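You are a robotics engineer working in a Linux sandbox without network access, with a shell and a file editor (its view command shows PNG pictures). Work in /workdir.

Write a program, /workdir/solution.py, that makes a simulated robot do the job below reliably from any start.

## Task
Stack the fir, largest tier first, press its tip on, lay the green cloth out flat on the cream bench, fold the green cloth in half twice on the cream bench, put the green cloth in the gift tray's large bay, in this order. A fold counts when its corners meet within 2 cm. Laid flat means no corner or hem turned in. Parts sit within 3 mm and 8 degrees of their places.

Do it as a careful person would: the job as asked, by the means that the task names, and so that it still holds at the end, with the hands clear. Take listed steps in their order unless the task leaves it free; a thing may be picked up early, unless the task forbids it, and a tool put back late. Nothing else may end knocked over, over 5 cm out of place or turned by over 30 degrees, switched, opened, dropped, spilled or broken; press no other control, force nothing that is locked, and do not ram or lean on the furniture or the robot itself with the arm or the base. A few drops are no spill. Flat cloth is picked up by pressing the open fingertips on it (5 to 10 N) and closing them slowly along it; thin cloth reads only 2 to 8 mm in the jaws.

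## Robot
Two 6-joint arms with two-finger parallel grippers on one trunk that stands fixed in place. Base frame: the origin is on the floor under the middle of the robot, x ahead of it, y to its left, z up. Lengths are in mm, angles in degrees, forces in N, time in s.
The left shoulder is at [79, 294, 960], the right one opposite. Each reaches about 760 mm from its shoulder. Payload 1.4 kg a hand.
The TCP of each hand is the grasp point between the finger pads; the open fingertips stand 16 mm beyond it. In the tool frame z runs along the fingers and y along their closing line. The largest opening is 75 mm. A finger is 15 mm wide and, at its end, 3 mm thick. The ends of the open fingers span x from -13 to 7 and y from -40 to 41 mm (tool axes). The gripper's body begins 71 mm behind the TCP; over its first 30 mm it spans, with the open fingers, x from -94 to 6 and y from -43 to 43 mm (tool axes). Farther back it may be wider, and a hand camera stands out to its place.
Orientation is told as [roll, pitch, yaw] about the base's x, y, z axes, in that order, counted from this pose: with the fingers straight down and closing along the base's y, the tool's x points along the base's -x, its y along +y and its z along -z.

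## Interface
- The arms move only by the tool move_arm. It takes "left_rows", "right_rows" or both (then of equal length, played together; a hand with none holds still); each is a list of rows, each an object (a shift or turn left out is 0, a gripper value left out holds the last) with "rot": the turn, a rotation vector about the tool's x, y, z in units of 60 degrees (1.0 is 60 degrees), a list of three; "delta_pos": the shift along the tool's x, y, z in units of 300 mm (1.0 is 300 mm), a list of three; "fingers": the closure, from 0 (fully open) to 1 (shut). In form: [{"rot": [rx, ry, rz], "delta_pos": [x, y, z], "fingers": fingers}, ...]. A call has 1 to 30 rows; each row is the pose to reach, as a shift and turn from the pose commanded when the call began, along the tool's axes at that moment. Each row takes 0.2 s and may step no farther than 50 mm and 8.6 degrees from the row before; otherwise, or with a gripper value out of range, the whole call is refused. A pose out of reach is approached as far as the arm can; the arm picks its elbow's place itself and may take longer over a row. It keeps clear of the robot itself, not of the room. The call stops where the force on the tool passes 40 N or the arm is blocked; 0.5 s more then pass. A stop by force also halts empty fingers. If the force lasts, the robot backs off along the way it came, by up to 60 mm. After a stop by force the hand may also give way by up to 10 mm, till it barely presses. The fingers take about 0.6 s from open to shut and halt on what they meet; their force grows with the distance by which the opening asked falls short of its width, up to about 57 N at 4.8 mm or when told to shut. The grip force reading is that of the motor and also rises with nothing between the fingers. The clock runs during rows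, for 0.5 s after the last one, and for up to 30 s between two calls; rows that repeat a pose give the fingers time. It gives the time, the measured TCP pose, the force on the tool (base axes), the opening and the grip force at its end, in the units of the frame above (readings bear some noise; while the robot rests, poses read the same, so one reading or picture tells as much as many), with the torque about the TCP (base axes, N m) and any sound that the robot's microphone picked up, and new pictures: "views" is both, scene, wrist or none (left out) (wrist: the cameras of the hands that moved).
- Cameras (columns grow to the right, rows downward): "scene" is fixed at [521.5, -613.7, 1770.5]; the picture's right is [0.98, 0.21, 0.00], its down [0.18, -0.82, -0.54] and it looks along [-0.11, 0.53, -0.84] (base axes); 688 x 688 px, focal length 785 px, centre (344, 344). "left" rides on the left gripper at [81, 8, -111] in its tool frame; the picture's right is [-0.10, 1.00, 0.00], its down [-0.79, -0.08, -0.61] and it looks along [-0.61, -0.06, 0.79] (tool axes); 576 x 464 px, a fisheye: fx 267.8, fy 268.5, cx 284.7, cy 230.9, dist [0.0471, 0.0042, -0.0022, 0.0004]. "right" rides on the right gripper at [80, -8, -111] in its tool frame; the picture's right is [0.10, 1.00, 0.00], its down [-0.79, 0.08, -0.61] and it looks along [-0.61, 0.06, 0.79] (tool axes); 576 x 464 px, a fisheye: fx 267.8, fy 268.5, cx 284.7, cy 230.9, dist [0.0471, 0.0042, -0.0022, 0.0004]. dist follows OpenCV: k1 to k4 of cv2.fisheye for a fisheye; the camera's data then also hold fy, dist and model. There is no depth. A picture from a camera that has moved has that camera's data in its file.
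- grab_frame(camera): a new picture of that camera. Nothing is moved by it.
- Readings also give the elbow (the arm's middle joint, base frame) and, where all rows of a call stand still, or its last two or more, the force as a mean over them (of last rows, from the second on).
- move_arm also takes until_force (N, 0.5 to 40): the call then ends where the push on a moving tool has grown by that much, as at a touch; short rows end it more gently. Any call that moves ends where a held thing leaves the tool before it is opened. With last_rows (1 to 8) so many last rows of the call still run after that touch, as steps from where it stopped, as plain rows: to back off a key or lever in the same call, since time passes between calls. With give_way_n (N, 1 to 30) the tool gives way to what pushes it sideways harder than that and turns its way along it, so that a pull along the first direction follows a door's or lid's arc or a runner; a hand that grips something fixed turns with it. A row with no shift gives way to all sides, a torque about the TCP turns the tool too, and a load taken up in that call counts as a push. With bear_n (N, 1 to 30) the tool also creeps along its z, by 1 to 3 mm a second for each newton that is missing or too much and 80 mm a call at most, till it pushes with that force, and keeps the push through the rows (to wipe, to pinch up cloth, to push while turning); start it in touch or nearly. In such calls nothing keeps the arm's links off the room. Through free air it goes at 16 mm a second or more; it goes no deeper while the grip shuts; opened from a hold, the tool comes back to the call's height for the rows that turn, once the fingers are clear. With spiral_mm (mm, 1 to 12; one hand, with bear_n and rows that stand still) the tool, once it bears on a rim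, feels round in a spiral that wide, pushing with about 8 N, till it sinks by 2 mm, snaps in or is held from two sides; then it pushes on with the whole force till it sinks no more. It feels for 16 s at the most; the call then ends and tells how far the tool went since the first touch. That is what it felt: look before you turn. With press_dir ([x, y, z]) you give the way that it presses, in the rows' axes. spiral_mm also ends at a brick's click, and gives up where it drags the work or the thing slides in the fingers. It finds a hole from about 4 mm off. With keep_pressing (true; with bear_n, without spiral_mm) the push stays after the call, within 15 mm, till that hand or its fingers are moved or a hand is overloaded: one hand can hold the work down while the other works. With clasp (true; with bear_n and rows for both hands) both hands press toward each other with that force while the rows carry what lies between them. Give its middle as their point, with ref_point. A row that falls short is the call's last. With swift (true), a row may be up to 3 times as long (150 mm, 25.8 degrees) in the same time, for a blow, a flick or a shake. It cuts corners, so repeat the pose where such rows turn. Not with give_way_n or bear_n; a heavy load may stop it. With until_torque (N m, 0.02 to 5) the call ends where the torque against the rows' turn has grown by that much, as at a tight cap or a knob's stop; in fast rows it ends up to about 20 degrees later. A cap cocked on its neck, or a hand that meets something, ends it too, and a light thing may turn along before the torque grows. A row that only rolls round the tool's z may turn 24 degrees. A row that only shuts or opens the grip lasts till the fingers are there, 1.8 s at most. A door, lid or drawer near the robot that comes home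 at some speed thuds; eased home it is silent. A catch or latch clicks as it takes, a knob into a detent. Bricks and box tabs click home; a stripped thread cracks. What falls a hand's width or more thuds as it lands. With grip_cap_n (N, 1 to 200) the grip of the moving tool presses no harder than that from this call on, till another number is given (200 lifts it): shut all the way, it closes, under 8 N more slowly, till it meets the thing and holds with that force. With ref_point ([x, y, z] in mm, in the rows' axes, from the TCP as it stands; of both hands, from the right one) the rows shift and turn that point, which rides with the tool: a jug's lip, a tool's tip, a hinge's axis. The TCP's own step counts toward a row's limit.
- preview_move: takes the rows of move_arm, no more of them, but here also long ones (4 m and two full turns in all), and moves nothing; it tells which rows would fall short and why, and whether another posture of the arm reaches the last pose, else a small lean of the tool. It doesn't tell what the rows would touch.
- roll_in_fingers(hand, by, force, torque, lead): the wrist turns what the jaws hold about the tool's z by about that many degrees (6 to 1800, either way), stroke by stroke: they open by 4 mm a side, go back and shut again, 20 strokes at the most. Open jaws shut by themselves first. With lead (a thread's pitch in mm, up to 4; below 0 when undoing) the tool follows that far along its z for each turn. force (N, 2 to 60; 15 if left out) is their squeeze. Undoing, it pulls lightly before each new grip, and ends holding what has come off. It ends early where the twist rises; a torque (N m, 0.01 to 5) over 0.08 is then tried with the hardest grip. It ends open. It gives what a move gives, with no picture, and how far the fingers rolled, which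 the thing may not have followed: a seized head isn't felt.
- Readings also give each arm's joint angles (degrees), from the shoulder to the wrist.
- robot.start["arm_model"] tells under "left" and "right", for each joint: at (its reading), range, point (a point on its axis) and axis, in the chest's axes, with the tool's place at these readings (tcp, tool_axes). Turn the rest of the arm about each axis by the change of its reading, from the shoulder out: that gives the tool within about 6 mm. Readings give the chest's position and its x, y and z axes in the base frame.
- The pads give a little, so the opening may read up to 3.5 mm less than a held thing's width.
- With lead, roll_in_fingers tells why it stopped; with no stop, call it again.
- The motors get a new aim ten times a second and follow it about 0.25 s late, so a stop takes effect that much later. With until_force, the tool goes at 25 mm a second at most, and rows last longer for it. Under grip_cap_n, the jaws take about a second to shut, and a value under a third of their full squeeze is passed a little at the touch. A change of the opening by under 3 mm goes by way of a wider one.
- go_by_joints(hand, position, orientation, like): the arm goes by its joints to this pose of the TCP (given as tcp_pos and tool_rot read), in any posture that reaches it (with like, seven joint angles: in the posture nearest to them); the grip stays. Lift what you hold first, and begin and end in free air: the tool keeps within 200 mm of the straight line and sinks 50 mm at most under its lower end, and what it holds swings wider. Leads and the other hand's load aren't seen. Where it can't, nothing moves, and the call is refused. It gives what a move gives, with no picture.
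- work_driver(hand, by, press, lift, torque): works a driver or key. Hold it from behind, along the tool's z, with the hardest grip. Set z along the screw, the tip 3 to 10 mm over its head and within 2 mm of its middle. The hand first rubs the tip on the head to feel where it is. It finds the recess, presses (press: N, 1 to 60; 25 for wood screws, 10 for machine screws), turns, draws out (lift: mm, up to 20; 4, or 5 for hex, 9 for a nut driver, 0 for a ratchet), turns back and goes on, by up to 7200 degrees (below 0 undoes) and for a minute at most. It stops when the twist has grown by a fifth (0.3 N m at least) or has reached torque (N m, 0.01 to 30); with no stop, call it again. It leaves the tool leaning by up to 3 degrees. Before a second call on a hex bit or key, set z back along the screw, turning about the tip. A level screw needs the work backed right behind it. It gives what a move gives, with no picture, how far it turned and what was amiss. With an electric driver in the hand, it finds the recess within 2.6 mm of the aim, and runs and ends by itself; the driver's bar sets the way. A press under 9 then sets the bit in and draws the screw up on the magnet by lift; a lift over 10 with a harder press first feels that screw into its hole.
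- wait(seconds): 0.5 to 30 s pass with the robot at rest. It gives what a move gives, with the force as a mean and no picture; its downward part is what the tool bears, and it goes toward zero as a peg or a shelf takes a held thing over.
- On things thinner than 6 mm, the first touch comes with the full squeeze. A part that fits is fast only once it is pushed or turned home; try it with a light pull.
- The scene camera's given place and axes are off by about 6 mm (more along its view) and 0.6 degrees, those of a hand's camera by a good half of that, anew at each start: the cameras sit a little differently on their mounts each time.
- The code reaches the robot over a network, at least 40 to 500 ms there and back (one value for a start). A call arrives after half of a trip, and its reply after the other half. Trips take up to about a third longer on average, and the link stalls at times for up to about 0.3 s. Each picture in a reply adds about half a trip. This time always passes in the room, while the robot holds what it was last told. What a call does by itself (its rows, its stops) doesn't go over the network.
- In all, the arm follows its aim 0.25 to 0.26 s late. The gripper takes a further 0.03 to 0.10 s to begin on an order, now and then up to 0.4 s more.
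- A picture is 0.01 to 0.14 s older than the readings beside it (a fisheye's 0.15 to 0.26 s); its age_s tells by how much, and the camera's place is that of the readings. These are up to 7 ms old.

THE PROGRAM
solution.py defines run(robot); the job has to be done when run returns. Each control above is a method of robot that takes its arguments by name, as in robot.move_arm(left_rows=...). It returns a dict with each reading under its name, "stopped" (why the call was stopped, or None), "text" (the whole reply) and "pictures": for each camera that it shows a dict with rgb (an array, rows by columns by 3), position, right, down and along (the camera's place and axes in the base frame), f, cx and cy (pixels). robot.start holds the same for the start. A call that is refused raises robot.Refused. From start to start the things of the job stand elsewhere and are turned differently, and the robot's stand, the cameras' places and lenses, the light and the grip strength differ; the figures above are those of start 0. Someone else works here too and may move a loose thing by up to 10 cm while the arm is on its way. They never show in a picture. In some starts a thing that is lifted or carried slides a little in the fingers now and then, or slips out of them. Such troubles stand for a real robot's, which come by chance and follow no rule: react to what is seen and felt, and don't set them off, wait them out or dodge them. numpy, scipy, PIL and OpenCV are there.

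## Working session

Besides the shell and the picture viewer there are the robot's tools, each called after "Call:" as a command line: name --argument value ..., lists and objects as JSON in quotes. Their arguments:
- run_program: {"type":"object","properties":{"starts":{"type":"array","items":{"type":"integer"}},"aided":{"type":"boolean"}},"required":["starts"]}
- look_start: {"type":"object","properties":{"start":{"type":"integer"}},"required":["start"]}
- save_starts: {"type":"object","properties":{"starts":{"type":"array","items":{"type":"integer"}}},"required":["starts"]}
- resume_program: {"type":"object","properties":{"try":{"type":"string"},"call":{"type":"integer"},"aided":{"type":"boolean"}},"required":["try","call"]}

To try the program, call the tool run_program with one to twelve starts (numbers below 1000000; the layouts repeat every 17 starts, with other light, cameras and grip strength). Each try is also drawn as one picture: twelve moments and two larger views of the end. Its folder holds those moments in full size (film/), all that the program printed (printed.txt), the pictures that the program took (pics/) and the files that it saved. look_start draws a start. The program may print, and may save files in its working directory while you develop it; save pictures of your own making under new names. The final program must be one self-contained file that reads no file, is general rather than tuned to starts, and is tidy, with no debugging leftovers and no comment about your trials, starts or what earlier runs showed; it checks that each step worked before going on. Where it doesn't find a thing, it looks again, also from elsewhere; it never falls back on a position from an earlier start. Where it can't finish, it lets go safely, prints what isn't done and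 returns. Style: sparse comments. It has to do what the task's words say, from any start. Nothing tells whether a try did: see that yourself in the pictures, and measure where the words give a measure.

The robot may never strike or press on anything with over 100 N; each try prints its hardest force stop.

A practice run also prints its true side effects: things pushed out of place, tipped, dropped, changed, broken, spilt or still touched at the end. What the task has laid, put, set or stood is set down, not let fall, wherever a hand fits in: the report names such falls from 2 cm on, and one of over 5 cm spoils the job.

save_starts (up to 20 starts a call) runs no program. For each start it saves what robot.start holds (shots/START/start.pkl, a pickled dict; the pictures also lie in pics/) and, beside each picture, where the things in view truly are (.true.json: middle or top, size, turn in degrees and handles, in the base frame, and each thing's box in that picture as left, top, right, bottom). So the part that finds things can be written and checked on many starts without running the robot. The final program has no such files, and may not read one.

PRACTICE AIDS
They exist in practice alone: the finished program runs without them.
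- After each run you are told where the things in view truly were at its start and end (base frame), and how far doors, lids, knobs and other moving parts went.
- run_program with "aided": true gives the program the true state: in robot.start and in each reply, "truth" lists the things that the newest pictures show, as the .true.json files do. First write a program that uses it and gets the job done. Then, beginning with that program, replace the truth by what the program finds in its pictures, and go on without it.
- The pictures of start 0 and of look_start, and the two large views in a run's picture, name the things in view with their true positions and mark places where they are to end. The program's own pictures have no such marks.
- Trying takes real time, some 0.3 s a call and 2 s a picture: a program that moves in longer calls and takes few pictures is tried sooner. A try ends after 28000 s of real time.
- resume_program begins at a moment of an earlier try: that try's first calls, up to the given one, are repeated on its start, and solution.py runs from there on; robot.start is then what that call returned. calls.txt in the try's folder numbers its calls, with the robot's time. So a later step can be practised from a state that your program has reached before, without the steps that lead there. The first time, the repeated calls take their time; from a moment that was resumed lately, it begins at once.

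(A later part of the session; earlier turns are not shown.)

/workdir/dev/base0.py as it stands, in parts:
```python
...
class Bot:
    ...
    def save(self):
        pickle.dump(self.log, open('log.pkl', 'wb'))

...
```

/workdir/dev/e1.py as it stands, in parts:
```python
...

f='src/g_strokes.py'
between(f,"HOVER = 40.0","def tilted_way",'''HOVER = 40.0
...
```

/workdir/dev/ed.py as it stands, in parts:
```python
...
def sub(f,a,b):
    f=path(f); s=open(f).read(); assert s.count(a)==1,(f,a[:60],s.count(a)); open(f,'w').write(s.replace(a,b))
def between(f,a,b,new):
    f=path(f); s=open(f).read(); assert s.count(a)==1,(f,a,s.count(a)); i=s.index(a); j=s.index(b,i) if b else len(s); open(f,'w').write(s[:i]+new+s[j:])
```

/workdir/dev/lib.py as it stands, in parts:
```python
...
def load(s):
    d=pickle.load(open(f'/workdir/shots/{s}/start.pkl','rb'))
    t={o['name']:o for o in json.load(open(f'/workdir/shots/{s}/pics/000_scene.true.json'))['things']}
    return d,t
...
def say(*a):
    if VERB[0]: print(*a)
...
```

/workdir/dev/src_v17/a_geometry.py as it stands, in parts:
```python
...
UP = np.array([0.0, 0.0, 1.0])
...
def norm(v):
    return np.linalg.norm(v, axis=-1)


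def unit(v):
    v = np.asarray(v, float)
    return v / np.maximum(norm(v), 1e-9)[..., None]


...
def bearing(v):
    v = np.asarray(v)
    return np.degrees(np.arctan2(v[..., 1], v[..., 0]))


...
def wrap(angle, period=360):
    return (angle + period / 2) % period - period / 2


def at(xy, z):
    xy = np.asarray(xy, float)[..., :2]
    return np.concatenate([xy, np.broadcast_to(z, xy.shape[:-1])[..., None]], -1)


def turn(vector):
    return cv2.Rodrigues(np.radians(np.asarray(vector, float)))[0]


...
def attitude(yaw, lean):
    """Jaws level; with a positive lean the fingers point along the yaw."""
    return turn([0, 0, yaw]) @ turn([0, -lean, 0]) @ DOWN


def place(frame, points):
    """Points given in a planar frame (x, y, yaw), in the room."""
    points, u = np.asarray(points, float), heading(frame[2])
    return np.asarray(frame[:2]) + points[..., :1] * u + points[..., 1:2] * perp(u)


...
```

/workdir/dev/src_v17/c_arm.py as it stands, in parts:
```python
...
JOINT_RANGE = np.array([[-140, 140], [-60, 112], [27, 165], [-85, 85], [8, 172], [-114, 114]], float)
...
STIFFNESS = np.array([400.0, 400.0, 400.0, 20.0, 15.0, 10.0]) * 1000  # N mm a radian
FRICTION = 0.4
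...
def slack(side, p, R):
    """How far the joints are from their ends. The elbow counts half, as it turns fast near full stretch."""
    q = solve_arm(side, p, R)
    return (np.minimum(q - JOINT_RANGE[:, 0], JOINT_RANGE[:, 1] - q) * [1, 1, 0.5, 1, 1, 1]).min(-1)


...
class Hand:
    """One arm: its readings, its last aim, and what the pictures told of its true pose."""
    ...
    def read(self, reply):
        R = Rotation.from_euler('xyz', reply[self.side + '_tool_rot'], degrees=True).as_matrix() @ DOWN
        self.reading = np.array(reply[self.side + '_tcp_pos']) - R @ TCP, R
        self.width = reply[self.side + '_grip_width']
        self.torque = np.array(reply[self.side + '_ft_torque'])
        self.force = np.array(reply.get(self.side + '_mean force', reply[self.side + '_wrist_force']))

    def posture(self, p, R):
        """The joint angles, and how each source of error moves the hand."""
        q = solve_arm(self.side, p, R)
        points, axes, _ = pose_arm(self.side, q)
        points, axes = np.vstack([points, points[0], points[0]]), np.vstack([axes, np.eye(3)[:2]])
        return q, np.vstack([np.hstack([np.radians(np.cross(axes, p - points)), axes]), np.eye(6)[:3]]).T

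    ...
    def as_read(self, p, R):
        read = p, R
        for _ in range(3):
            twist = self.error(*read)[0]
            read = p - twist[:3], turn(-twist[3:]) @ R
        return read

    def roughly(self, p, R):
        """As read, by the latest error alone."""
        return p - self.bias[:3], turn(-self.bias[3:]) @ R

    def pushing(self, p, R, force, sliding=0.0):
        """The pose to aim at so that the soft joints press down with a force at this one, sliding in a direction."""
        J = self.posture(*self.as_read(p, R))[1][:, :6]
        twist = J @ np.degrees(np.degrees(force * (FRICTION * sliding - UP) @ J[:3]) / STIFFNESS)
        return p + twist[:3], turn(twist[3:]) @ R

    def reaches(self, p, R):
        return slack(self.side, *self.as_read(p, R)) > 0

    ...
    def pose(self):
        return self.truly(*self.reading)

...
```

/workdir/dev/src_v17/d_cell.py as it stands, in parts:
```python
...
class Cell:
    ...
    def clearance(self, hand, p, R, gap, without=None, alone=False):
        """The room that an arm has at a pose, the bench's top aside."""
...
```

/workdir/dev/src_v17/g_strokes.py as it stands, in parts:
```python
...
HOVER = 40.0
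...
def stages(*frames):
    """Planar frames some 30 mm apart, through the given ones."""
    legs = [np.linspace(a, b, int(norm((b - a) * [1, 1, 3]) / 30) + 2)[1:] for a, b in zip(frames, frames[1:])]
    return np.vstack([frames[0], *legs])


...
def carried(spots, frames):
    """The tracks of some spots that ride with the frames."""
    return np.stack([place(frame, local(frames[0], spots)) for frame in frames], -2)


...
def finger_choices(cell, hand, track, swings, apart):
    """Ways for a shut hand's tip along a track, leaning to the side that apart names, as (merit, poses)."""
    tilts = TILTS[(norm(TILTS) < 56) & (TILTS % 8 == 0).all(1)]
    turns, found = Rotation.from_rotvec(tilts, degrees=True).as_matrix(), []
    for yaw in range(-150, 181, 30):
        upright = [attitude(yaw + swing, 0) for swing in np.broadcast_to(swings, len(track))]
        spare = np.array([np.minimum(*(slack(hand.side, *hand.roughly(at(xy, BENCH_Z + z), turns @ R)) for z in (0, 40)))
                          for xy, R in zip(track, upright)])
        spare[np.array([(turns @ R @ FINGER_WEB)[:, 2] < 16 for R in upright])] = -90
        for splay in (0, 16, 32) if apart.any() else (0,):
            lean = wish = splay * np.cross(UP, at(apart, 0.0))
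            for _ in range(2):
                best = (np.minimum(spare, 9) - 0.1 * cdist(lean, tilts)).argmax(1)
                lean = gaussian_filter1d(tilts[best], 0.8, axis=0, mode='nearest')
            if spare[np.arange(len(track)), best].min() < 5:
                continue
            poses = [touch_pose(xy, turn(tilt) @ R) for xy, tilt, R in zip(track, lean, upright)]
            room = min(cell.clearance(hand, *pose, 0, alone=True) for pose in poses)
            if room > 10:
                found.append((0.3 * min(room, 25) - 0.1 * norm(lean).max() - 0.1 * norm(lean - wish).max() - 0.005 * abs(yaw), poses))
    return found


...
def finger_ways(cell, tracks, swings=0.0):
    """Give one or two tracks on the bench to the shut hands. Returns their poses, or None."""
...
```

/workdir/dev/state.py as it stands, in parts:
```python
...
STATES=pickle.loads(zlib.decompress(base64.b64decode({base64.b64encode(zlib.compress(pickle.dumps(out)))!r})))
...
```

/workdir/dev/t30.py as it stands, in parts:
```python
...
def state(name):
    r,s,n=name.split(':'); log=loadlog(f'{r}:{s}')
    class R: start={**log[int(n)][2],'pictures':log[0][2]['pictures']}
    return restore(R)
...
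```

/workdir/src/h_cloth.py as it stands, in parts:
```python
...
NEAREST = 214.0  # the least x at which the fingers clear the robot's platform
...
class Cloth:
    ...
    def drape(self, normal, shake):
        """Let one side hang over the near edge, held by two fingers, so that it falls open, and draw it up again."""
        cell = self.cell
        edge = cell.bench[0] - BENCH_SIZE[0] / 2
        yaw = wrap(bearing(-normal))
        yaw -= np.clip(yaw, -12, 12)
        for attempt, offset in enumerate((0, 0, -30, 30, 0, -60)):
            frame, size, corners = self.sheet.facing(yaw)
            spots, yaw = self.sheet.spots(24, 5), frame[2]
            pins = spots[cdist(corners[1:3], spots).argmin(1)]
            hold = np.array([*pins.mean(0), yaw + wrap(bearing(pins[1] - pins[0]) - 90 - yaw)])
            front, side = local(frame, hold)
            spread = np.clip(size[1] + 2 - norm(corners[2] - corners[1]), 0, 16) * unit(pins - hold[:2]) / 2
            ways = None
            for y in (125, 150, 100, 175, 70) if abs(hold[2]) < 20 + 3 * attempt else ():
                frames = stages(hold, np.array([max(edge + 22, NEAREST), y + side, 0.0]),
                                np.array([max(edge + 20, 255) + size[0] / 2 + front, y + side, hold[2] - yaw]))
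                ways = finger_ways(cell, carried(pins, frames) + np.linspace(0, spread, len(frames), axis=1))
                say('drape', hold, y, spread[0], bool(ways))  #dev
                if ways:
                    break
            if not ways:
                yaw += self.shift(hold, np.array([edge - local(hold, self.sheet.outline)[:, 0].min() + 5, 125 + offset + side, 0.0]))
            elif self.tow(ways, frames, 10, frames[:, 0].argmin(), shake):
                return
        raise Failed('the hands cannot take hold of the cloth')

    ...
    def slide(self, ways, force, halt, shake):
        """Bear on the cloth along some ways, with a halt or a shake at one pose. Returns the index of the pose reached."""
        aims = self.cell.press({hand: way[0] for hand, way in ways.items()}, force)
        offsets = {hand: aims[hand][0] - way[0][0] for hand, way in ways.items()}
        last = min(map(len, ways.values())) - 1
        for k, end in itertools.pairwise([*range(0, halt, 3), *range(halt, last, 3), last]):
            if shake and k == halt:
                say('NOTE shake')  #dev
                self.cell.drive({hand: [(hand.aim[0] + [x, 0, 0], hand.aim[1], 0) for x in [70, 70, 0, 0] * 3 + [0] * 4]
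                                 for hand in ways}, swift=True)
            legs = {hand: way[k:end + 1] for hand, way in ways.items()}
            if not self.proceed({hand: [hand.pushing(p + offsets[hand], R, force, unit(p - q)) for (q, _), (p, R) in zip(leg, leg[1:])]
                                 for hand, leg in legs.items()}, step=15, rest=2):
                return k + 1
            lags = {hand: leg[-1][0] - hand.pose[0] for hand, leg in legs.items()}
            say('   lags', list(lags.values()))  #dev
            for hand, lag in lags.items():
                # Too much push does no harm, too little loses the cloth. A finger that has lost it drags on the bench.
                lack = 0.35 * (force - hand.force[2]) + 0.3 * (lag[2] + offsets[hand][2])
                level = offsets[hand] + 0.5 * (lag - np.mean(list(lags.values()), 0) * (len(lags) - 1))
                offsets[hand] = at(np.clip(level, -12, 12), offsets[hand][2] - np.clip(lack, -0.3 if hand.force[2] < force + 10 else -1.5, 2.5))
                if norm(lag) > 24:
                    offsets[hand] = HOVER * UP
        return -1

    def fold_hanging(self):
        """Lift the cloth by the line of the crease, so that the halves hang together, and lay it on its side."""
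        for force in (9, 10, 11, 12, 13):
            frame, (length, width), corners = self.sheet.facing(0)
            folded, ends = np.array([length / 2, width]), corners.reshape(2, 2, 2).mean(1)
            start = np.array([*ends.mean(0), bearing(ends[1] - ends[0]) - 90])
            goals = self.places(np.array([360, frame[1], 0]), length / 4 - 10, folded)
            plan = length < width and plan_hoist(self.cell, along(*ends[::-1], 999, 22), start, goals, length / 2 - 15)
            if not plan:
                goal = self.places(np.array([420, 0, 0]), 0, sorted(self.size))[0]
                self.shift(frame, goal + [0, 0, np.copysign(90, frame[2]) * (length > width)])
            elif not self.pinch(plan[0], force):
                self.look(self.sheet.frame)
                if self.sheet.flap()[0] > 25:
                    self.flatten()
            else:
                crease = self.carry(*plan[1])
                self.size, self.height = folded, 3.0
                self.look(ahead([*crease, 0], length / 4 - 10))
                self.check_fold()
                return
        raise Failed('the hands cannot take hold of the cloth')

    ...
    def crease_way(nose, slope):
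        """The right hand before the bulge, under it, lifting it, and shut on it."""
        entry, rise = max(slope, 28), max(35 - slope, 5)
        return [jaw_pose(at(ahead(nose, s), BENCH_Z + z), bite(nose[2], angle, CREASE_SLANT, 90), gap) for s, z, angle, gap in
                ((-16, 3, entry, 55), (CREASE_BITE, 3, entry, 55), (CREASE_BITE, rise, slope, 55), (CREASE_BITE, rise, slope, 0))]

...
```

```bash
cd /workdir/dev; cat t30.py | head -40; cat state.py | head -60; python3 -c "
import pickle
s=pickle.load(open('/workdir/shots/0/start.pkl','rb'))
m=s['arm_model']['left']
print(type(m), m if not isinstance(m,dict) else {k:(v if k!='joints' else [(j['range']) for j in v]) for k,v in m.items()})
" | cut -c1-900
cat > an24.py <<'E'
from lib import *
import re
rows=[]
for run in sys.argv[1:]:
  for d in sorted(glob.glob(f'/workdir/runs/{int(run):03d}_*')):
    L=open(d+'/say.txt').read().split('\n'); log=pickle.load(open(d+'/log.pkl','rb')); kind=''; n=0
    for i,l in enumerate(L):
        if l.startswith(('drape','shift','push','swing')): kind=l[:5]; n=0
        if l.startswith('   lags'):
            lags=eval(l[8:],{'array':np.array}); n+=1
            for lag,t in zip(lags,L[i-len(lags):i]):
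                V=[np.array(x.split(),float) for x in re.findall(r'\[([^\]]*)\]',t)[:3]]
                c=int(t.split()[1]); side={'l':'left','r':'right'}[t.split()[2]]
                h=Hand(side,log[c][2]); h0=Hand(side,log[c-1][2])
                s=at(unit((h.reading[0]-h0.reading[0])[:2]),0.)
                q,J=h.posture(*h.reading); J=np.degrees(J[:3,:6]); C=(J/STIFFNESS)@J.T
                rows.append((C[2,2],-C[2]@s,q[2],norm(lag[:2]),V[2][2],lag@s,kind=='drape',side=='left',int(d.split('start')[1]),-V[2]@s))
A=np.array(rows); np.save('an24.npy',A)
A=A[A[:,6]>0]
eff=A[:,0]+0.6*A[:,1]
for lo,hi in zip([-1,-.1,0,.1,.2,.3,.5,1],[-.1,0,.1,.2,.3,.5,1,9]):
    m=(eff>lo)&(eff<=hi)
    if m.any(): print(lo,hi,m.sum(),'left',A[m,7].mean().round(2),'F',np.percentile(A[m,4],[5,50,90,100]),'lag',np.percentile(A[m,5],[0,50,90,100]),'J3',np.percentile(A[m,2],[10,50,100]))
E
python3 an24.py 54 55 58 59
```

```text
from lib import *
exec(open('blob.py').read())
def state(name):
    r,s,n=name.split(':'); log=loadlog(f'{r}:{s}')
    class R: start={**log[int(n)][2],'pictures':log[0][2]['pictures']}
    return restore(R)
if __name__=='__main__':
  for name in STATES:
    cell,cloth,L=state(name); nose=L['pack']['nose']; h=cell.right; print(name,nose,L['pack']['distance'])
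    for gap,z,s in ((45,2,-16),(75,2,-16),(0,5,35),(0,15,35),(0,25,35)):
        out=[]
        for slope in (12,16,20,24,28,32):
            pose=jaw_pose(at(ahead(nose,s),BENCH_Z+z),bite(nose[2],slope,12,90),gap); B=arm_balls('right',*pose); B=B[norm(B[:,:3]-pose[0])>60]
            out.append('%3.0f/%3.0f/%3.0f'%(slack('right',*h.as_read(*pose[:2])),cell.clearance(h,*pose,alone=True),lowest(B)-BENCH_Z))
        print('  gap',gap,'z',z,' '.join(out))
# state.py SRC RUN:START:CALL ... -> dev/blob.py with the program's state at these calls (replayed offline)
import sys,glob,pickle,base64,zlib,numpy as np
src=sys.argv[1]; G={'__name__':'x'}
for f in sorted(glob.glob(src+'/[a-z]_*.py')): exec(compile(open(f).read(),f,'exec'),G)
exec(open(glob.glob(src+'/xlib.py')[0] if glob.glob(src+'/xlib.py') else '/workdir/dev/xlib.py').read(),G)
for n in 'say stash step trace'.split(): G[n]=lambda *a,**k:None
G['seen']=lambda *a,**k:None
class Stop(BaseException): pass
class Fake:
    class Refused(Exception): pass
    def __init__(s,log,n): s.log,s.n,s.k,s.start,s.truth=log,n,0,log[0][2],{}
    def __getattr__(s,name):
        def call(**kw):
            if s.k>=s.n: raise Stop
            while name!='grab_frame' and s.log[s.k+1][0]=='grab_frame': s.k+=1
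            if name=='go_by_joints' and s.log[s.k+1][0]!=name: raise s.Refused
            s.k+=1; assert s.log[s.k][0]==name,(s.k,name,s.log[s.k][0])
            r=s.log[s.k][2]; return {**r,'pictures':dict(r['pictures'])}
        return call
try: B={}; exec(open('/workdir/dev/blob.py').read().split('\ndef ')[0],B); out=B['STATES']
except FileNotFoundError: out={}
for a in sys.argv[2:]:
    r,st,n=map(int,a.split(':')); log=pickle.load(open(f'/workdir/runs/{r:03d}_start{st}/log.pkl','rb'))
    try: G['run'](Fake(log,n))
    except Stop as e:
        tb=e.__traceback__; L={}
        while tb: L[tb.tb_frame.f_code.co_name]=dict(tb.tb_frame.f_locals); tb=tb.tb_next
    cell,cloth=L['run']['cell'],L['run']['cloth']
    plain=lambda d:{k:v for k,v in d.items() if isinstance(v,(int,float,np.ndarray,np.number,tuple,str)) and k not in('hands',)}
    S=dict(name=a,cell=plain(cell.__dict__),cam=(cell.camera.t,cell.camera.R),hands=[h.__dict__ for h in cell.hands],cloth=plain(cloth.__dict__),sheet=cloth.sheet and {k:v for k,v in cloth.sheet.__dict__.items() if k!='flaps'},L={k:plain(v) for k,v in L.items() if k not in('<module>','call','drive','follow')})
    out[a]=S; print(a,list(L),{k:list(v) for k,v in S['L'].items()})
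open('/workdir/dev/blob.py','w').write(f'''import pickle,base64,zlib
STATES=pickle.loads(zlib.decompress(base64.b64decode({base64.b64encode(zlib.compress(pickle.dumps(out)))!r})))
def restore(robot):
    cell = Cell(robot); cloth = Cloth(cell)
    S = min(STATES.values(), key=lambda S: sum(norm(h['reading'][0] - g.reading[0]) for h, g in zip(S['hands'], cell.hands)))
    cell.__dict__.update(S['cell']); cell.camera = cell.camera.posed(*S['cam']); cloth.__dict__.update(S['cloth']); cell.reply = {{'pictures': {{}}}}
    for h, g in zip(S['hands'], cell.hands): g.__dict__.update(h)
    if S['sheet']: cloth.sheet = Sheet.__new__(Sheet); cloth.sheet.__dict__.update(S['sheet'])
    for h in cell.hands: h.aim, h.adrift, h.gap = h.reading, True, h.width
    say('RESTORED', S['name'])
    return cell, cloth, S['L']
''')
<class 'dict'> {'at': [17.41, 15.22, 0.0, 90.03, 74.75, 90.4, 17.3], 'range': [[-148.0, 173.0], [-88.0, 118.0], [0.0, 0.0], [2.0, 175.0], [-88.0, 88.0], [2.0, 178.0], [-118.0, 118.0]], 'point': [[60.0, 300.0, -40.9], [79.1, 294.0, 0.0], [79.1, 294.0, 0.0], [145.2, 273.3, 254.7], [385.8, 197.8, 248.2], [423.5, 186.0, 174.2], [385.9, 198.1, 138.9]], 'axis': [[0.0, 0.0, -1.0], [0.2992, 0.9542, 0.0], [0.0, 0.0, 0.0], [0.2992, 0.9542, 0.0], [0.2992, 0.9542, 0.0], [0.9542, -0.2992, 0.0], [-0.0021, -0.0066, 1.0]], 'slides': [False, False, False, False, False, False, False], 'tcp': [342.2, 199.0, 7.8], 'tool_axes': [[-1.0, 0.0019, -0.0021], [0.0019, 1.0, 0.0066], [0.0021, 0.0066, -1.0]]}
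-1 -0.1 3 left 1.0 F [ 1.5  4.4 24.4 29.4] lag [-10.   -1.7   4.7   6.3] J3 [141.5 146.6 147.8]
-0.1 0 12 left 1.0 F [ 1.3  6.7 12.4 14.6] lag [-11.   -3.5   1.6   3.8] J3 [121.8 131.2 148.7]
0 0.1 37 left 1.0 F [ 3.6 10.4 18.4 23.3] lag [-10.8  -2.5   9.1  19.8] J3 [113.1 145.  150.5]
0.1 0.2 67 left 0.97 F [ 5.   8.7 13.2 15.7] lag [-9.1 -1.6  3.6 11.2] J3 [101.1 134.3 150.2]
0.2 0.3 81 left 0.86 F [ 6.3  9.  13.6 20.4] lag [-6.8 -2.2  4.3 11.1] J3 [ 82.4 119.7 151.1]
0.3 0.5 253 left 0.81 F [ 6.5  9.7 13.4 24.1] lag [-11.4  -1.7   3.5  25.5] J3 [ 63.7 111.2 150.1]
0.5 1 582 left 0.45 F [ 7.3 10.  13.3 21.8] lag [-13.5  -1.8   3.2  14.1] J3 [ 56.  105.6 150.8]
1 9 359 left 0.13 F [ 7.8  9.5 11.3 15.9] lag [-12.   -3.    0.8   5.6] J3 [ 49.9  88.9 145.7]
```

```bash
cd /workdir/dev; mv blob.py blob_old.py; time python3 state.py src_v17 59:140:186 2>&1 | cut -c1-900; cat x19.py; cat ed.py; grep -n "^drape\|^shift" ../runs/059_start{135,142,96}/say.txt ../runs/054_start{106,113}/say.txt | cut -c1-160
```

```text
59:140:186 ['<module>', 'run', 'flatten', 'drape', 'tow', 'approach', 'travel', 'drive', 'call'] {'run': [], 'flatten': ['before', 'attempt', 'depth', 'normal', 'lack'], 'drape': ['normal', 'edge', 'yaw', 'attempt', 'offset', 'frame', 'size', 'corners', 'spots', 'pins', 'hold', 'front', 'side', 'spread', 'y', 'frames'], 'tow': ['frames', 'force', 'halt', 'expected'], 'approach': ['p', 'R', 'gap'], 'travel': ['p', 'R', 'gap', 'step', 'again', 'joints', 'cost', 'mark', 'i', 'pa', 'Ra', 'pb', 'Rb', 't']}
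V = dict(bite=18, pin=0, enter=28, flat=17, rise=18, gap=55)
def pin_pose(self, nose, last):
    cell = self.cell
    spot = place(nose, [[120, 12]])
    balls = swept(cell.right, [last[:2]])[0]
    options = finger_choices(cell, cell.left, spot, 0.0, heading([nose[2]]))
    return max(options, key=lambda o: o[0] + 0.2 * min(ball_gap(arm_balls('left', *o[1][0], 0), arm_balls('right', *last)), 50))[1][0]
def take(self, nose, slope):
    cell, hand = self.cell, self.cell.right
    def pose(s, z, slope): return jaw_pose(at(ahead(nose, s), BENCH_Z + z), bite(nose[2], slope, CREASE_SLANT, 90), V['gap'])
    first, last = pose(-16, 3, V['enter']), pose(V['bite'], 3, V['enter'])
    pin = pin_pose(self, nose, last)
    if V['pin']:
        if not self.approach({cell.left: (*pin, 0), hand: first}): return False
        cell.press({cell.left: pin}, 6)
    elif not self.approach({hand: first}): return False
    offset = (cell.press({hand: first[:2]}, 2)[hand][0] - first[0]) * UP
    self.proceed({hand: [(p + offset, R) for p, R, _ in (first, first, last)]}, step=3, rest=2)
    wrist(cell, hand, 'scoop')
    up = pose(V['bite'], V['rise'] + offset[2], V['flat'])
    self.proceed({hand: [up]}, step=4, swing=3)
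    held = self.clamp(hand, at(ahead(nose, V['bite']), BENCH_Z + V['rise']) + offset, up[1], 1.1)
    if V['pin']:
        self.leave([cell.left]); cell.make_way(cell.left); wrist(cell, hand, 'free')
    if not held: raise Failed('x')
    return True
def haul(self, nose, slope, bay):
    hand = self.cell.right; slope = V['flat']; more = V['bite'] - 18
    start, aside = local(bay, hand.pose[0])
    rim, end = BAY_SIZE / 2, V['bite'] - self.size[0] / 2 - 9
    way = []
    for s in np.linspace(start, end, 21)[1:]:
        share = np.interp(s, [rim, start], [0, 1])
        z = np.interp(s, [end, end + 40, rim - 50, rim + 30, start - 30, start], [19, 39, 52, 52, 25, V['rise']])
        way.append((at(place(bay, [s, share ** 2 * (aside + 24) - 24]), BENCH_Z + z),
                    bite(bay[2] + share * (nose[2] - bay[2]), np.interp(s, [end, end + 60, start - 120, start], [66, 60, 50, slope]), CREASE_SLANT, 90)))
    way = tilted_way(hand, way)
    self.proceed({hand: way[:11]}, step=12); wrist(self.cell, hand, 'haul')
    self.proceed({hand: way[11:]}, step=12, rest=2); wrist(self.cell, hand, 'haul')
    self.let_go(hand, [(at(ahead(bay, end - back), BENCH_Z + z), way[-1][1]) for back, z in ((0, 22), (13 + more / 2, 39), (25 + more, 63), (30 + more, 100))], 24)
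def experiment(robot):
    cell, cloth, L = restore(robot); step('p')
    VAR.update(pack=(90., 32))
    Cloth.take_crease = take; Cloth.haul = haul
    cloth.pack()
def path(f): return '/workdir/'+f if '/' in f else f'/workdir/src/{f}.py'
def sub(f,a,b):
    f=path(f); s=open(f).read(); assert s.count(a)==1,(f,a[:60],s.count(a)); open(f,'w').write(s.replace(a,b))
def between(f,a,b,new):
    f=path(f); s=open(f).read(); assert s.count(a)==1,(f,a,s.count(a)); i=s.index(a); j=s.index(b,i) if b else len(s); open(f,'w').write(s[:i]+new+s[j:])
../runs/059_start135/say.txt:200:shift [456.1 167.3 27.3] [315.7 139. 0. ] [array([-45.9, 116.3]), array([7.5, -115.1])] strain 26 26
../runs/059_start135/say.txt:231:drape [413.5 101.6 1.6] 125 [0. -0.5] True
../runs/059_start135/say.txt:276:shift [433.5 123.9 -91.8] [322.6 116.7 0. ] [array([160.5, -14.4]), array([-125.6, -55.3])] strain 49 49
../runs/059_start135/say.txt:306:drape [441.9 110.5 -4.5] 125 [-0. -0.] True
../runs/059_start142/say.txt:210:shift [410.7 129.6 37.7] [320.6 143.6 0. ] [array([-37.9, 117.4]), array([11.9, -116. ])] strain 25 25
../runs/059_start142/say.txt:257:drape [399.1 96.2 1.4] 125 [0. -0.] True
../runs/059_start142/say.txt:309:shift [428.5 130.8 -91.8] [329.5 117.1 0. ] [array([152.7, -13.7]), array([-166.7, -31.6])] strain 51 51
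../runs/059_start142/say.txt:360:drape [453.1 104.5 -6.1] 125 [-0. -0.] True
../runs/059_start96/say.txt:216:shift [531.3 235.7 32.3] [371.9 139.4 0. ] [array([-98.2, 148.9]), array([7.1, -113.9])] strain 25 25
../runs/059_start96/say.txt:249:drape [469.4 105.7 3.2] 125 [0.3 -4.6] True
../runs/059_start96/say.txt:291:shift [418.7 97. -82.9] [381. 117.7 0. ] [array([-157. , 7.3]), array([165.5, 12.3])] strain 53 53
../runs/059_start96/say.txt:320:drape [498.5 117.6 -2.7] 125 [-0.1 -1.4] True
../runs/054_start106/say.txt:228:drape [544.5 180.6 20. ] 125 [1.3 -3.6] False
../runs/054_start106/say.txt:229:drape [544.5 180.6 20. ] 150 [1.3 -3.6] False
../runs/054_start106/say.txt:230:drape [544.5 180.6 20. ] 100 [1.3 -3.6] False
../runs/054_start106/say.txt:231:drape [544.5 180.6 20. ] 175 [1.3 -3.6] False
../runs/054_start106/say.txt:232:drape [544.5 180.6 20. ] 70 [1.3 -3.6] False
../runs/054_start106/say.txt:233:shift [443.3 196. 20. ] [312.6 143.2 0. ] [array([-48.9, 114.9]), array([10.7, -117.3])] strain 26 26
../runs/054_start106/say.txt:265:drape [408.6 99.1 0. ] 125 [0. -0.8] True
../runs/054_start106/say.txt:310:shift [430.9 124.7 -92.7] [322.4 112.7 0. ] [array([159.5, 2.6]), array([-133.3, -56.5])] strain 48 48
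../runs/054_start106/say.txt:342:drape [441.2 106.6 -5.4] 125 [-0.3 -3.5] True
../runs/054_start113/say.txt:210:shift [534.2 234.2 33.7] [369.8 140.2 0. ] [array([-83.2, 135.2]), array([8.6, -114.4])] strain 26 26
../runs/054_start113/say.txt:243:drape [462.6 104.2 3. ] 125 [0. -0.] True
../runs/054_start113/say.txt:285:shift [430.7 119.9 -89.1] [383.3 119.8 0. ] [array([160.6, 52.8]), array([-149.7, -48.5])] strain 52 52
../runs/054_start113/say.txt:321:drape [513.4 92.9 -11.1] 125 [-0.5 -2.7] True
../runs/054_start113/say.txt:366:shift [331.5 -18.7 -44.2] [436. 160.3 0. ] [array([-121.1, 17.8]), array([-32. , -128.2])] strain 47 31
../runs/054_start113/say.txt:395:drape [541.8 109.1 0. ] 125 [0. -5.4] True
../runs/054_start113/say.txt:445:shift [426.5 110.3 -84.6] [347.5 120. 0. ] [array([-163.4, -62.6]), array([142.9, 27.7])] strain 34 34
../runs/054_start113/say.txt:472:drape [436.9 110.9 -5.4] 125 [-0. -0.] True
real	0m37.731s
user	0m44.325s
sys	0m0.656s
```

```bash
cd /workdir/dev; for a in 59:135 59:142 59:96; do r=${a%:*}; s=${a#*:}; n=$(grep -A1 "^drape.*True" ../runs/0${r}_start$s/say.txt | tail -1 | awk '{print $2}'); echo -n "$a:$n "; done > /tmp/st.txt; cat /tmp/st.txt; python3 state.py src_v17 $(cat /tmp/st.txt) | cut -c1-60
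cat > t35.py <<'E'
from t30 import *
def give(h,p,R,s):
    q,J=h.posture(*h.roughly(p,R)); J=np.degrees(J[:3,:6]); C=(J/STIFFNESS)@J.T
    return C[2,2]-0.6*C[2]@s,q
for name in STATES:
    cell,cloth,L=state(name); D=L['drape']; frames=D['frames']
    t=time.time()
    ways=finger_ways(cell, carried(D['pins'], frames) + np.linspace(0, D['spread'], len(frames), axis=1))
    print(name,D['edge'].round(),round(time.time()-t,1))
    for h,way in ways.items():
        if h.side=='right' and len(sys.argv)<2: continue
        G=[give(h,*b,unit(b[0]-a[0])) for a,b in zip(way,way[1:])]
        k=frames[:,0].argmin()
        print('  ',h.side,'give',np.round([g[0]*100 for g in G]).astype(int),'q',G[k-1][1].round(),'z',np.round(way[k][1][:2,2]*100),'x',round(bearing(way[k][1][:,0])),'room',round(cell.clearance(h,*way[k],0,alone=True)),way[k][0].round())
E
sed -i '1a import time' t35.py; python3 t35.py
```

```text
59:135:165 59:142:183 59:96:182 59:135:165 ['<module>', 'run', 'flatten', 'drape', 'tow', 'a
59:142:183 ['<module>', 'run', 'flatten', 'drape', 'tow', 'a
59:96:182 ['<module>', 'run', 'flatten', 'drape', 'tow', 'ap
59:140:186 185.0 1.3
   left give [ 46  39  33  26  20   9  -8 -15 -18  66  45  24  18  20  23  26  30  35  40  46] q [-12.  18. 149.  30. 105.  83.] z [-24. -24.] x 92 room 10 [214. 255. 742.]
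59:135:165 163.0 1.4
   left give [65 57 50 43 36 24  6 -3 55 27 20 22 25 28 32 37 42 47 53] q [  5.  18. 148.  28.  88. -87.] z [-20.   0.] x -90 room 25 [214. 280. 741.]
59:142:183 171.0 1.4
   left give [ 66  59  52  45  39  25   3 -11 -16  70  36  10   4   6   9  13  18  23  28  34] q [ -3.  17. 147.  31. 107.  88.] z [-27. -27.] x 92 room 21 [214. 281. 743.]
59:96:182 216.0 1.3
   left give [89 81 74 66 59 52 40 17 18 35 24 13 15 18 23 27 32 38 44] q [  7.  13. 149.  21.  95. -51.] z [-13.  -7.] x -120 room 24 [234. 278. 743.]
```

```bash
cd /workdir/dev; python3 - <<'E'
from ed import *
sub('c_arm','''    return (np.minimum(q - JOINT_RANGE[:, 0], JOINT_RANGE[:, 1] - q) * [1, 1, 0.5, 1, 1, 1]).min(-1)''','''    return np.minimum((q - JOINT_RANGE[:, 0]) * [1, 1, 0.5, 1, 1, 1], JOINT_RANGE[:, 1] - q).min(-1)''')
sub('c_arm','''The elbow counts half, as it turns fast near full stretch.''','''The elbow counts half toward full stretch, where it turns fast.''')
E
python3 t35.py 1
```

```text
59:140:186 185.0 1.2Traceback (most recent call last):
  File "/workdir/dev/t35.py", line 11, in <module>
    for h,way in ways.items():
                 ^^^^^^^^^^
AttributeError: 'NoneType' object has no attribute 'items'
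```

```bash
cd /workdir/dev; cp src_v17/c_arm.py ../src/c_arm.py; python3 - <<'E'
from ed import *
between('c_arm','    def pushing(','    def reaches(','''    def compliance(self, p, R):
        """The twist by which the soft joints yield to a newton along each axis, at a pose as read."""
        J = self.posture(p, R)[1][:, :6]
        return np.degrees(J) / STIFFNESS @ np.degrees(J[:3]).T

    def pushing(self, p, R, force, sliding=0.0):
        """The pose to aim at so that the soft joints press down with a force at this one, sliding in a direction."""
        twist = self.compliance(*self.as_read(p, R)) @ (FRICTION * sliding - UP) * force
        return p + twist[:3], turn(twist[3:]) @ R

''')
sub('g_strokes','''                found.append((0.3 * min(room, 25) - 0.1 * norm(lean).max() - 0.1 * norm(lean - wish).max() - 0.005 * abs(yaw), poses))
''','''                # A finger that does not yield upward as it slides digs in.
                give = min(hand.compliance(*hand.roughly(p, R))[2] @ (UP + 0.6 * unit(q - p)) for (q, _), (p, R) in zip(poses, poses[1:]))
                found.append((0.3 * min(room, 25) + 12 * min(give, 0.35) - 0.1 * (norm(lean).max() + norm(lean - wish).max()) - 0.005 * abs(yaw), poses))
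''')
sub('h_cloth','''            for y in (125, 150, 100, 175, 70) if abs(hold[2]) < 20 + 3 * attempt else ():
                frames = stages(hold, np.array([max(edge + 22, NEAREST), y + side, 0.0]),''','''            for y in (125, 150, 100, 175, 70) if abs(hold[2]) < 20 + 3 * attempt else ():
                frames = stages(hold, np.array([max(edge + 22, nearest + 3 * attempt), y + side, 0.0]),''')
sub('h_cloth','''        yaw = wrap(bearing(-normal))
''','''        nearest = NEAREST + 0.6 * max(0, *(hand.bias[0] - 5 for hand in cell.hands))
        yaw = wrap(bearing(-normal))
''')
E
sed -i 's/nearest + 3 \* attempt)/nearest + 4 * max(attempt - 1, 0))/' ../src/h_cloth.py
sed -i "s/frames=D\['frames'\]/frames=D['frames']; frames=stages(frames[0],np.array([max(D['edge']+22,NEAREST + 0.6 * max(0, *(hand.bias[0] - 5 for hand in cell.hands))),125+D['side'],0]),frames[-1]*[1,0,1]+[0,125+D['side'],0])/" t35.py
python3 t35.py 1; python3 - <<'E'
from t30 import *
cell,cloth,L=state('59:96:182'); h=cell.left; p,R=np.array([300,200,742.]),attitude(90,10)
J = h.posture(*h.as_read(p, R))[1][:, :6]; s=np.array([1.,0,0])
print(p+(J @ np.degrees(np.degrees(7 * (FRICTION * s - UP) @ J[:3]) / STIFFNESS))[:3],h.pushing(p,R,7,s)[0])
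E
```

```text
59:140:186 185.0 0.9
   right give [63 57 52 47 43 38 32 20 29 80 71 57 59 63 67 72 76 75 70] q [ 49.  29. 128.  27.  80. 107.] z [-13.   7.] x 120 room 11 [219. -36. 743.]
   left give [56 49 42 36 30 24 14 -1 -8 65 35 28 29 32 36 40 44 50 56] q [  9.  19. 149.  28.  85. -78.] z [-20.   0.] x -90 room 15 [223. 283. 741.]
59:135:165 163.0 0.9
   right give [134 129 124 119 115 111 104  97 112 109 110 113 116 120 124 129 135 141 148] q [ 38.  26. 145.  -1.  68.  96.] z [-7. 41.] x 122 room 16 [210. -35. 746.]
   left give [ 86  78  71  64  58  51  43  36  81  74  75  76  79  81  85  89  94  99 105] q [ 15.  20. 150.  20. 103. -45.] z [ -7. -28.] x -121 room 16 [210. 274. 745.]
59:142:183 171.0 1.0
   right give [128 119 108  99  99 105 113 122 123 220 215 208 197 180 158 155 154 147 143 139] q [ 31.  56. 100.  65.  57. 107.] z [-73.  24.] x 84 room 63 [215. -35. 744.]
   left give [ 99  91  84  77  70  64  55  45  40  97  80  73  73  75  78  81  85  90  95 101] q [ 19.  22. 149.  23. 103. -41.] z [-13. -27.] x -120 room 11 [210. 278. 745.]
59:96:182 216.0 2.0
   right give [146 139 133 127 122 118 113 110 107  89  91  93  96 100 104 109 114 121 128] q [ 44.  24. 141.   2.  77. 104.] z [ 0. 28.] x 121 room 24 [234. -30. 744.]
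   left give [120 112 104  96  89  82  75  65  55  62  59  60  62  65  69  73  78  84  90] q [ 17.  16. 149.  19. 106. -39.] z [ -7. -28.] x -121 room 29 [234. 278. 745.]
[307.4 201.  741.8] [307.4 201.  741.8]
```

```bash
cd /workdir/dev; python3 - <<'E'
from ed import *
sub('h_cloth','NEAREST + 0.6 * max(0, *(hand.bias[0] - 5 for hand in cell.hands))','NEAREST + max(0, *(hand.bias[0] - 3 for hand in cell.hands))')
between('h_cloth','            legs = {hand: way[k:end + 1]','    def fold_hanging(','''            legs = {hand: way[k:end + 1] for hand, way in ways.items()}
            go = self.cell.follow if end < last else self.proceed
            if not go({hand: [hand.pushing(p + offsets[hand], R, force, unit(p - q)) for (q, _), (p, R) in zip(leg, leg[1:])]
                       for hand, leg in legs.items()}, step=15, rest=2):
                # Cloth that hangs over the edge would fall if let go, so a finger that has dug in only eases off.
                offsets = {hand: (offset[2] + 2 * (hand.force[2] > force)) * UP for hand, offset in offsets.items()}
                say('NOTE jam')  #dev
                continue
            lags = {hand: leg[-1][0] - hand.pose[0] for hand, leg in legs.items() if offsets[hand][2] < HOVER}
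            say('   lags', list(lags.values()))  #dev
            for hand, lag in lags.items():
                # Too much push does no harm, too little loses the cloth. A finger that has lost it drags on the bench.
                lack = 0.35 * (force - hand.force[2]) + 0.3 * (lag[2] + offsets[hand][2])
                level = offsets[hand] + 0.5 * (lag - np.mean(list(lags.values()), 0) * (len(lags) - 1))
                offsets[hand] = at(np.clip(level, -12, 12), offsets[hand][2] - np.clip(lack, -0.3 if hand.force[2] < force + 10 else -1.5, 2.5))
            if len(lags) > 1 and end != halt and max(map(norm, lags.values())) > 24:
                offsets[max(lags, key=lambda hand: norm(lags[hand]))] = HOVER * UP
        return np.argmin(sum(norm([p for p, _ in way] - hand.pose[0]) for hand, way in ways.items()))

''')
E
sed -i 's/NEAREST + 0.6 \* max(0, \*(hand.bias\[0\] - 5/NEAREST + max(0, *(hand.bias[0] - 3/' t35.py; python3 t35.py 1 | cut -c1-220; python3 rep.py 59 | cut -c1-330; grep -h "^swing\|^nose\|^push" ../runs/059_start{96,138}/say.txt ../runs/058_start130/say.txt| cut -c1-150
```

```text
59:140:186 185.0 0.9
   right give [133 122 113 112 118 124 132 133 215 212 208 200 192 176 166 170 172 167] q [ 33.  57. 100.  63.  53. 108.] z [-73.  24.] x 84 room 55 [232. -35. 744.]
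   left give [94 86 78 71 65 58 50 42 79 72 72 74 76 79 82 87 92 97] q [ 22.  21. 150.  23.  99. -64.] z [ -7. -28.] x -89 room 10 [231. 276. 745.]
59:135:165 163.0 1.0
   right give [134 129 124 119 115 111 104  97 112 109 110 113 116 120 124 129 135 141 148] q [ 38.  26. 145.  -1.  68.  96.] z [-7. 41.] x 122 room 16 [210. -35. 746.]
   left give [ 86  78  71  64  58  51  43  36  81  74  75  76  79  81  85  89  94  99 105] q [ 15.  20. 150.  20. 103. -45.] z [ -7. -28.] x -121 room 16 [210. 274. 745.]
59:142:183 171.0 0.9
   right give [102  96  91  86  82  78  74  71  74  76  78  81  85  88  93  98 103 103  99] q [ 43.  22. 142.   8.  79. 101.] z [ 0. 28.] x 121 room 12 [212. -36. 744.]
   left give [77 69 61 53 40 22 10  6 51 52 22 17 19 22 26 30 35 41 47] q [ 10.  17. 150.  25.  90. -81.] z [-21.  -3.] x -90 room 15 [216. 284. 741.]
59:96:182 216.0 1.0
   right give [146 139 133 127 122 118 113 110 107  89  91  93  96 100 104 109 114 121 128] q [ 44.  24. 141.   2.  77. 104.] z [ 0. 28.] x 121 room 24 [234. -30. 744.]
   left give [120 112 104  96  89  82  75  65  55  62  59  60  62  65  69  73  78  84  90] q [ 17.  16. 149.  19. 106. -39.] z [ -7. -28.] x -121 room 29 [234. 278. 745.]
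96 |b [0.65] |d S [0.67] [0.97 z19] |d S [0.94] [1.0 z13] |f w1.8/1.9 [4,4] chk+0+3,4 |g [3,4] [3,2] w2.0 <11> chk+4+0,14 |p <19> <21> <24> w2.8 <19> chk+0+1,7
134 |b [0.65] |d S [0.62] S [0.64] [0.95] |d S [0.88] [1.0 z4] |f w2.0/1.7 [3,5] chk-1+3,3 |g [4,4] w2.8 <9> chk+2+0,7 |p <9> <10> w2.5 <11> chk+0+0,7
135 |b [0.64] |d S [0.66] [0.94] |d S [0.91] [1.0 z14] |f w1.8/1.8 [2,4] chk+0+3,7 |g [2,3] [2,4] w2.5 <8> chk+2+0,4 |p <8> <7> w2.2 <7> chk+0+0,6
136 |b [0.65] |d S [0.66] [0.95] |d S [0.86] [0.97 z19] |f w1.7/1.7 [1,4] chk-2-1,4 |g [3,4] [1,5] w2.2 <8> chk+6+1,5 |p <9> <8> w1.7 <10> chk+0-1,8
137 |b [0.65] |d S [0.65] [0.95] |d S [0.85] [1.0 z4] |f w1.7/1.7 [4,4] chk+1+3,3 |g [4,4] w2.1 <8> chk+0+0,5 |p <9> <10> w2.1 <12> chk+3-2,6
138 |b [0.65] |d S [0.67] [0.97 z13] |d S [0.89] [1.0 z11] |f w1.9/1.9 [0,2] chk-1+3,4 |g [1,2] [1,3] w2.1 <10> chk+0+1,6 |p <11> <12> <14> w2.7 <11> chk+2-1,5
139 |b [0.65] |d S [0.66] [0.95] |d S [0.88] [1.0 z8] |f w1.7/2.0 [3,4] chk-1+0,3 |g [4,5] [4,4] w2.2 <9> chk+1+2,5 |p <9> w3.1 <10> chk+3-1,6
140 |b [0.65] |d S [0.66] [0.95] |d S [0.93] STOP193 STOP193 STOP194 STOP194 STOP195 STOP195
142 |b [0.65] |d S [0.64] [0.93] |d S [0.93] [1.0 z7] |f w1.9/1.9 [3,5] chk-4+5,3 |g [4,5] [4,3] w2.1 <9> chk-1+4,6 |p <8> <9> w2.1 <9> chk+2-1,6
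143 |b [0.65] |d S [0.63] S [0.65] [0.94] |d S [0.91] [1.0 z3] |f w1.9/1.9 [2,5] chk-1+2,4 |g [3,5] [3,3] w2.3 <9> chk+2+0,5 |p <9> w2.7 <9> chk+3+0,7
144 |b [0.65] |d S [0.65] [0.95] |d S [0.86] [0.97 z21] |f w1.9/1.9 [1,3] chk-2-4,3 |g [1,3] [1,8] w1.9 <10> chk+5+2,6 |p <11> <10> w2.7 <12> chk+0-1,6
145 |b SLIP [0.65] |d S [0.65] [0.94] |d S [0.93] [1.0 z4] |f w1.9/2.2 [4,5] chk-1+2,2 |g [4,5] [5,5] w2.2 <14> chk+0+2,6 |p <15> <16> w3.5 <16> chk+1-3,9
push [426.4 261.1 -94.1] [426.4 388.1 -94.1] True
push [427.3 380.3 -93.7] [427.3 432. -93.7] True
nose [404.5 283.7 -92.6] 577.8432843185527 77.95081044922922
swing [420.3 188.9 -92.6] [512.3 155.8 -1.3] [65.2 -24.2] -6 ['left']
nose [418.3 142.9 -4.1] 437.0299695869244 64.00529182220373
swing [510.9 156.3 -4.1] [452.3 75.8 89.9] [-49.6 39.8] 0 ['left']
nose [469.9 -18.9 87. ] 275.3299688558464 12.313948454836064
swing [454.7 74.8 87. ] [492.3 135.8 89.9] [59. -38.4] -10 ['left']
nose [512.3 45.8 90.9] 340.0382269502351 -30.0610216321678
push [423.4 260.6 -93.2] [423.4 341.8 -93.2] True
push [423. 336.8 -93.4] [423. 385.9 -93.4] True
nose [400.7 237.8 -92.2] 578.4601773720203 124.96436607234443
swing [417.3 144.8 -92.2] [535.7 109.3 -1.1] [56.4 -10.9] -9 ['left']
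nose [445. 102.6 -6.4] 443.2430735408075 80.73222266543343
swing [538.1 112.2 -6.4] [495.7 29.3 90. ] [-42.8 41.9] 6 ['left']
nose [513.6 -71.7 86.8] 268.9757644913685 12.164988746711511
swing [498.8 23. 86.8] [535.7 69.3 90. ] [57.3 -46.3] -12 ['left']
nose [553.9 -26.3 88.5] 314.413156621699 -28.192499113641993
push [428.6 255.6 -93.5] [428.6 380.7 -93.5] True
push [432.3 374.7 -93.5] [432.3 424.7 -93.5] True
nose [409. 275.8 -91.7] 575.9709450142577 82.29265930837697
swing [426.2 183.7 -91.7] [540.4 129.1 -1. ] [62.1 -16.8] -6 ['left']
nose [441.8 116.6 -6.1] 416.953037330287 48.47297396528389
swing [535.2 126.7 -6.1] [460. 69.6 89.6] [-44.6 44.3] 8 ['left']
nose [480.6 -26.6 85.5] 273.9904090212254 8.788468330184815
swing [467.8 66.7 85.5] [500.2 109.3 89.6] [59.8 -43.1] -12 ['left']
nose [520.6 22.3 90.9] 323.1537292423517 -30.942103449165014
```

```bash
cd /workdir/dev; mv blob.py blob_drape.py; for a in 59:96 59:138 58:130 59:145 59:134; do r=${a%:*}; s=${a#*:}; n=$(grep -A3 "^swing" ../runs/0${r}_start$s/say.txt | grep "^  \. " | awk '{print $2}' | sed -n 3p); echo -n "$a:$n "; done > /tmp/st.txt; cat /tmp/st.txt; python3 state.py src_v17 $(cat /tmp/st.txt) | cut -c1-90
cat > t36.py <<'E'
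from t30 import *
for name in STATES:
    cell,cloth,L=state(name); bay=L['pack']['bay']; h=cell.right; print(name,bay,cloth.size)
    for v in range(-70,51,20):
        out=[]
        for u in range(330,491,20):
            r=[]
            for d in (-5,5):
                nose=at(place([*place(bay,[u,v]),bay[2]+d],[-cloth.size[0]/2,-20]),bay[2]+d)
                W=cloth.crease_way(nose,17)
                r.append((min(slack('right',*h.as_read(*p[:2])) for p in W),min(cell.clearance(h,*p,alone=True) for p in W)))
            out.append('%3.0f/%3.0f'%tuple(np.min(r,0)))
        print('%4d'%v,' '.join(out))
E
python3 t36.py
```

```text
59:96:264 59:138:264 58:130:284 59:145:272 59:134: 59:96:264 ['<module>', 'run', 'pack', 'swing_round', 'tow', 'slide', 'press', 'follow', 'd
59:138:264 ['<module>', 'run', 'pack', 'swing_round', 'tow', 'slide', 'press', 'follow', 'Traceback (most recent call last):
  File "/workdir/dev/state.py", line 24, in <module>
    try: G['run'](Fake(log,n))
         ~~~~~~~~^^^^^^^^^^^^^
  File "src_v17/z_main.py", line 24, in run
    steps[0][1]()
    ~~~~~~~~~~~^^
  File "src_v17/h_cloth.py", line 187, in fold_hanging
    crease = self.carry(*plan[1])
  File "src_v17/h_cloth.py", line 438, in carry
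    snap(self, 'top')  #dev
    ~~~~^^^^^^^^^^^^^
  File "<string>", line 44, in snap
  File "src_v17/d_cell.py", line 161, in picture
    return picture or self.robot.grab_frame(camera=camera)['pictures'][camera]
                      ~~~~~~~~~~~~~~~~~~~~~^^^^^^^^^^^^^^^
  File "/workdir/dev/state.py", line 17, in call
    s.k+=1; assert s.log[s.k][0]==name,(s.k,name,s.log[s.k][0])
                   ^^^^^^^^^^^^^^^^^^^
AssertionError: (226, 'grab_frame', 'move_arm')
Traceback (most recent call last):
  File "/workdir/dev/t36.py", line 1, in <module>
    from t30 import *
  File "/workdir/dev/t30.py", line 2, in <module>
    exec(open('blob.py').read())
         ~~~~^^^^^^^^^^^
FileNotFoundError: [Errno 2] No such file or directory: 'blob.py'
```

```bash
cd /workdir/dev; python3 state.py src_v17 59:96:264 59:138:264 59:145:272 59:136:264 59:143:270| cut -c1-90; python3 t36.py
```

```text
59:96:264 ['<module>', 'run', 'pack', 'swing_round', 'tow', 'slide', 'press', 'follow', 'd
59:138:264 ['<module>', 'run', 'pack', 'swing_round', 'tow', 'slide', 'press', 'follow', '
59:145:272 ['<module>', 'run', 'pack', 'swing_round', 'tow', 'slide', 'press', 'follow', '
59:136:264 ['<module>', 'run', 'pack', 'swing_round', 'tow', 'slide', 'proceed', 'follow',
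59:143:270 ['<module>', 'run', 'fold_over', 'take_end', 'nip', 'follow', 'drive', 'call'] 
59:96:264 [ 481.9 -294.2   89.9] [188.2 147.4]
 -70  14/ -9  14/ -3  13/  7  11/ 10  10/ 20   7/ 29   4/ 21  -3/  9 -10/ -1
 -50  14/ -9  16/ -3  17/  7  17/ 10  16/ 20  14/ 34  12/ 45   9/ 41   5/ 34
 -30  15/ -9  16/ -3  18/  7  20/ 10  21/ 20  19/ 34  18/ 44  15/ 54  13/ 56
 -10  15/ -9  17/ -3  18/  7  20/ 10  22/ 20  24/ 34  22/ 43  20/ 53  18/ 65
  10  15/ -9  17/ -3  19/  7  21/ 10  23/ 20  25/ 34  26/ 42  24/ 52  22/ 63
  30  16/ -9  17/ -3  19/  7  21/ 10  23/ 20  25/ 34  27/ 41  28/ 50  26/ 62
  50  16/ -9  18/ -5  20/  4  22/ 10  22/ 20  23/ 33  23/ 39  25/ 49  26/ 61
59:138:264 [ 525.8 -340.7   90. ] [184.6 149.1]
 -70 -11/-23 -10/-22 -10/-17 -10/-11 -10/ -3 -11/  5 -13/ 13 -15/ 22 -17/ 30
 -50   3/ -9   5/ -2   5/  7   6/ 10   5/ 18   3/ 16  -0/ 16  -7/ 24 -10/ 33
 -30  12/ -9  13/ -2  14/  7  14/ 10  13/ 21  12/ 36  10/ 52   8/ 53   5/ 52
 -10  12/ -9  14/ -2  15/  7  16/ 10  18/ 21  18/ 36  17/ 52  15/ 62  13/ 74
  10  12/ -9  14/ -2  15/  7  17/ 10  18/ 21  20/ 36  22/ 51  20/ 61  18/ 73
  30  12/ -9  14/ -2  15/  7  17/ 10  19/ 21  21/ 36  22/ 50  24/ 60  23/ 72
  50  13/ -9  14/ -2  16/  7  17/ 10  19/ 21  21/ 36  23/ 49  25/ 59  27/ 71
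59:145:272 [ 491.4 -292.9   90. ] [183.8 150.1]
 -70   6/ -9   6/ -2   5/  7   2/ 10  -3/ 20  -8/  3 -11/ -8 -13/ -8 -16/  0
 -50  14/ -9  14/ -2  13/  7  12/ 10  10/ 21   7/ 36   4/ 38  -5/ 30  -9/ 20
 -30  16/ -9  17/ -2  19/  7  18/ 10  16/ 21  14/ 36  12/ 45   9/ 54   5/ 50
 -10  16/ -9  18/ -2  20/  7  21/ 10  21/ 21  20/ 36  18/ 44  15/ 54  13/ 67
  10  17/ -9  18/ -2  20/  7  22/ 10  24/ 21  24/ 36  22/ 43  20/ 53  18/ 65
  30  17/ -9  19/ -2  21/  7  22/ 10  24/ 21  26/ 35  26/ 42  24/ 52  22/ 64
  50  17/ -9  19/ -3  21/  6  23/ 10  25/ 21  27/ 34  29/ 41  28/ 51  26/ 63
59:136:264 [ 474.9 -240.5   89.7] [187.9 148.2]
 -70  12/ -9  10/ -3   7/  7   4/ 10  -1/ 17 -10/-10 -15/-39 -21/-38 -26/-32
 -50  18/ -9  16/ -3  14/  7  12/ 10  10/ 20   6/ 32   0/ 20 -10/ -6 -16/-29
 -30  22/ -9  21/ -3  20/  7  18/ 10  16/ 20  13/ 31  10/ 38   6/ 35  -3/ 20
 -10  22/ -9  24/ -3  24/  7  22/ 10  21/ 20  18/ 31  16/ 37  13/ 47   9/ 46
  10  23/ -9  25/ -3  27/  7  26/ 10  25/ 20  23/ 30  20/ 36  18/ 45  14/ 57
  30  24/ -9  26/ -3  27/  7  28/ 10  28/ 20  26/ 29  24/ 35  22/ 44  19/ 56
  50  22/-12  22/ -9  23/ -1  23/  9  25/ 18  26/ 28  28/ 34  25/ 43  23/ 55Traceback (most recent call last):
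  File "/workdir/dev/t36.py", line 3, in <module>
    cell,cloth,L=state(name); bay=L['pack']['bay']; h=cell.right; print(name,bay,cloth.size)
                                  ~^^^^^^^^
KeyError: 'pack'
```

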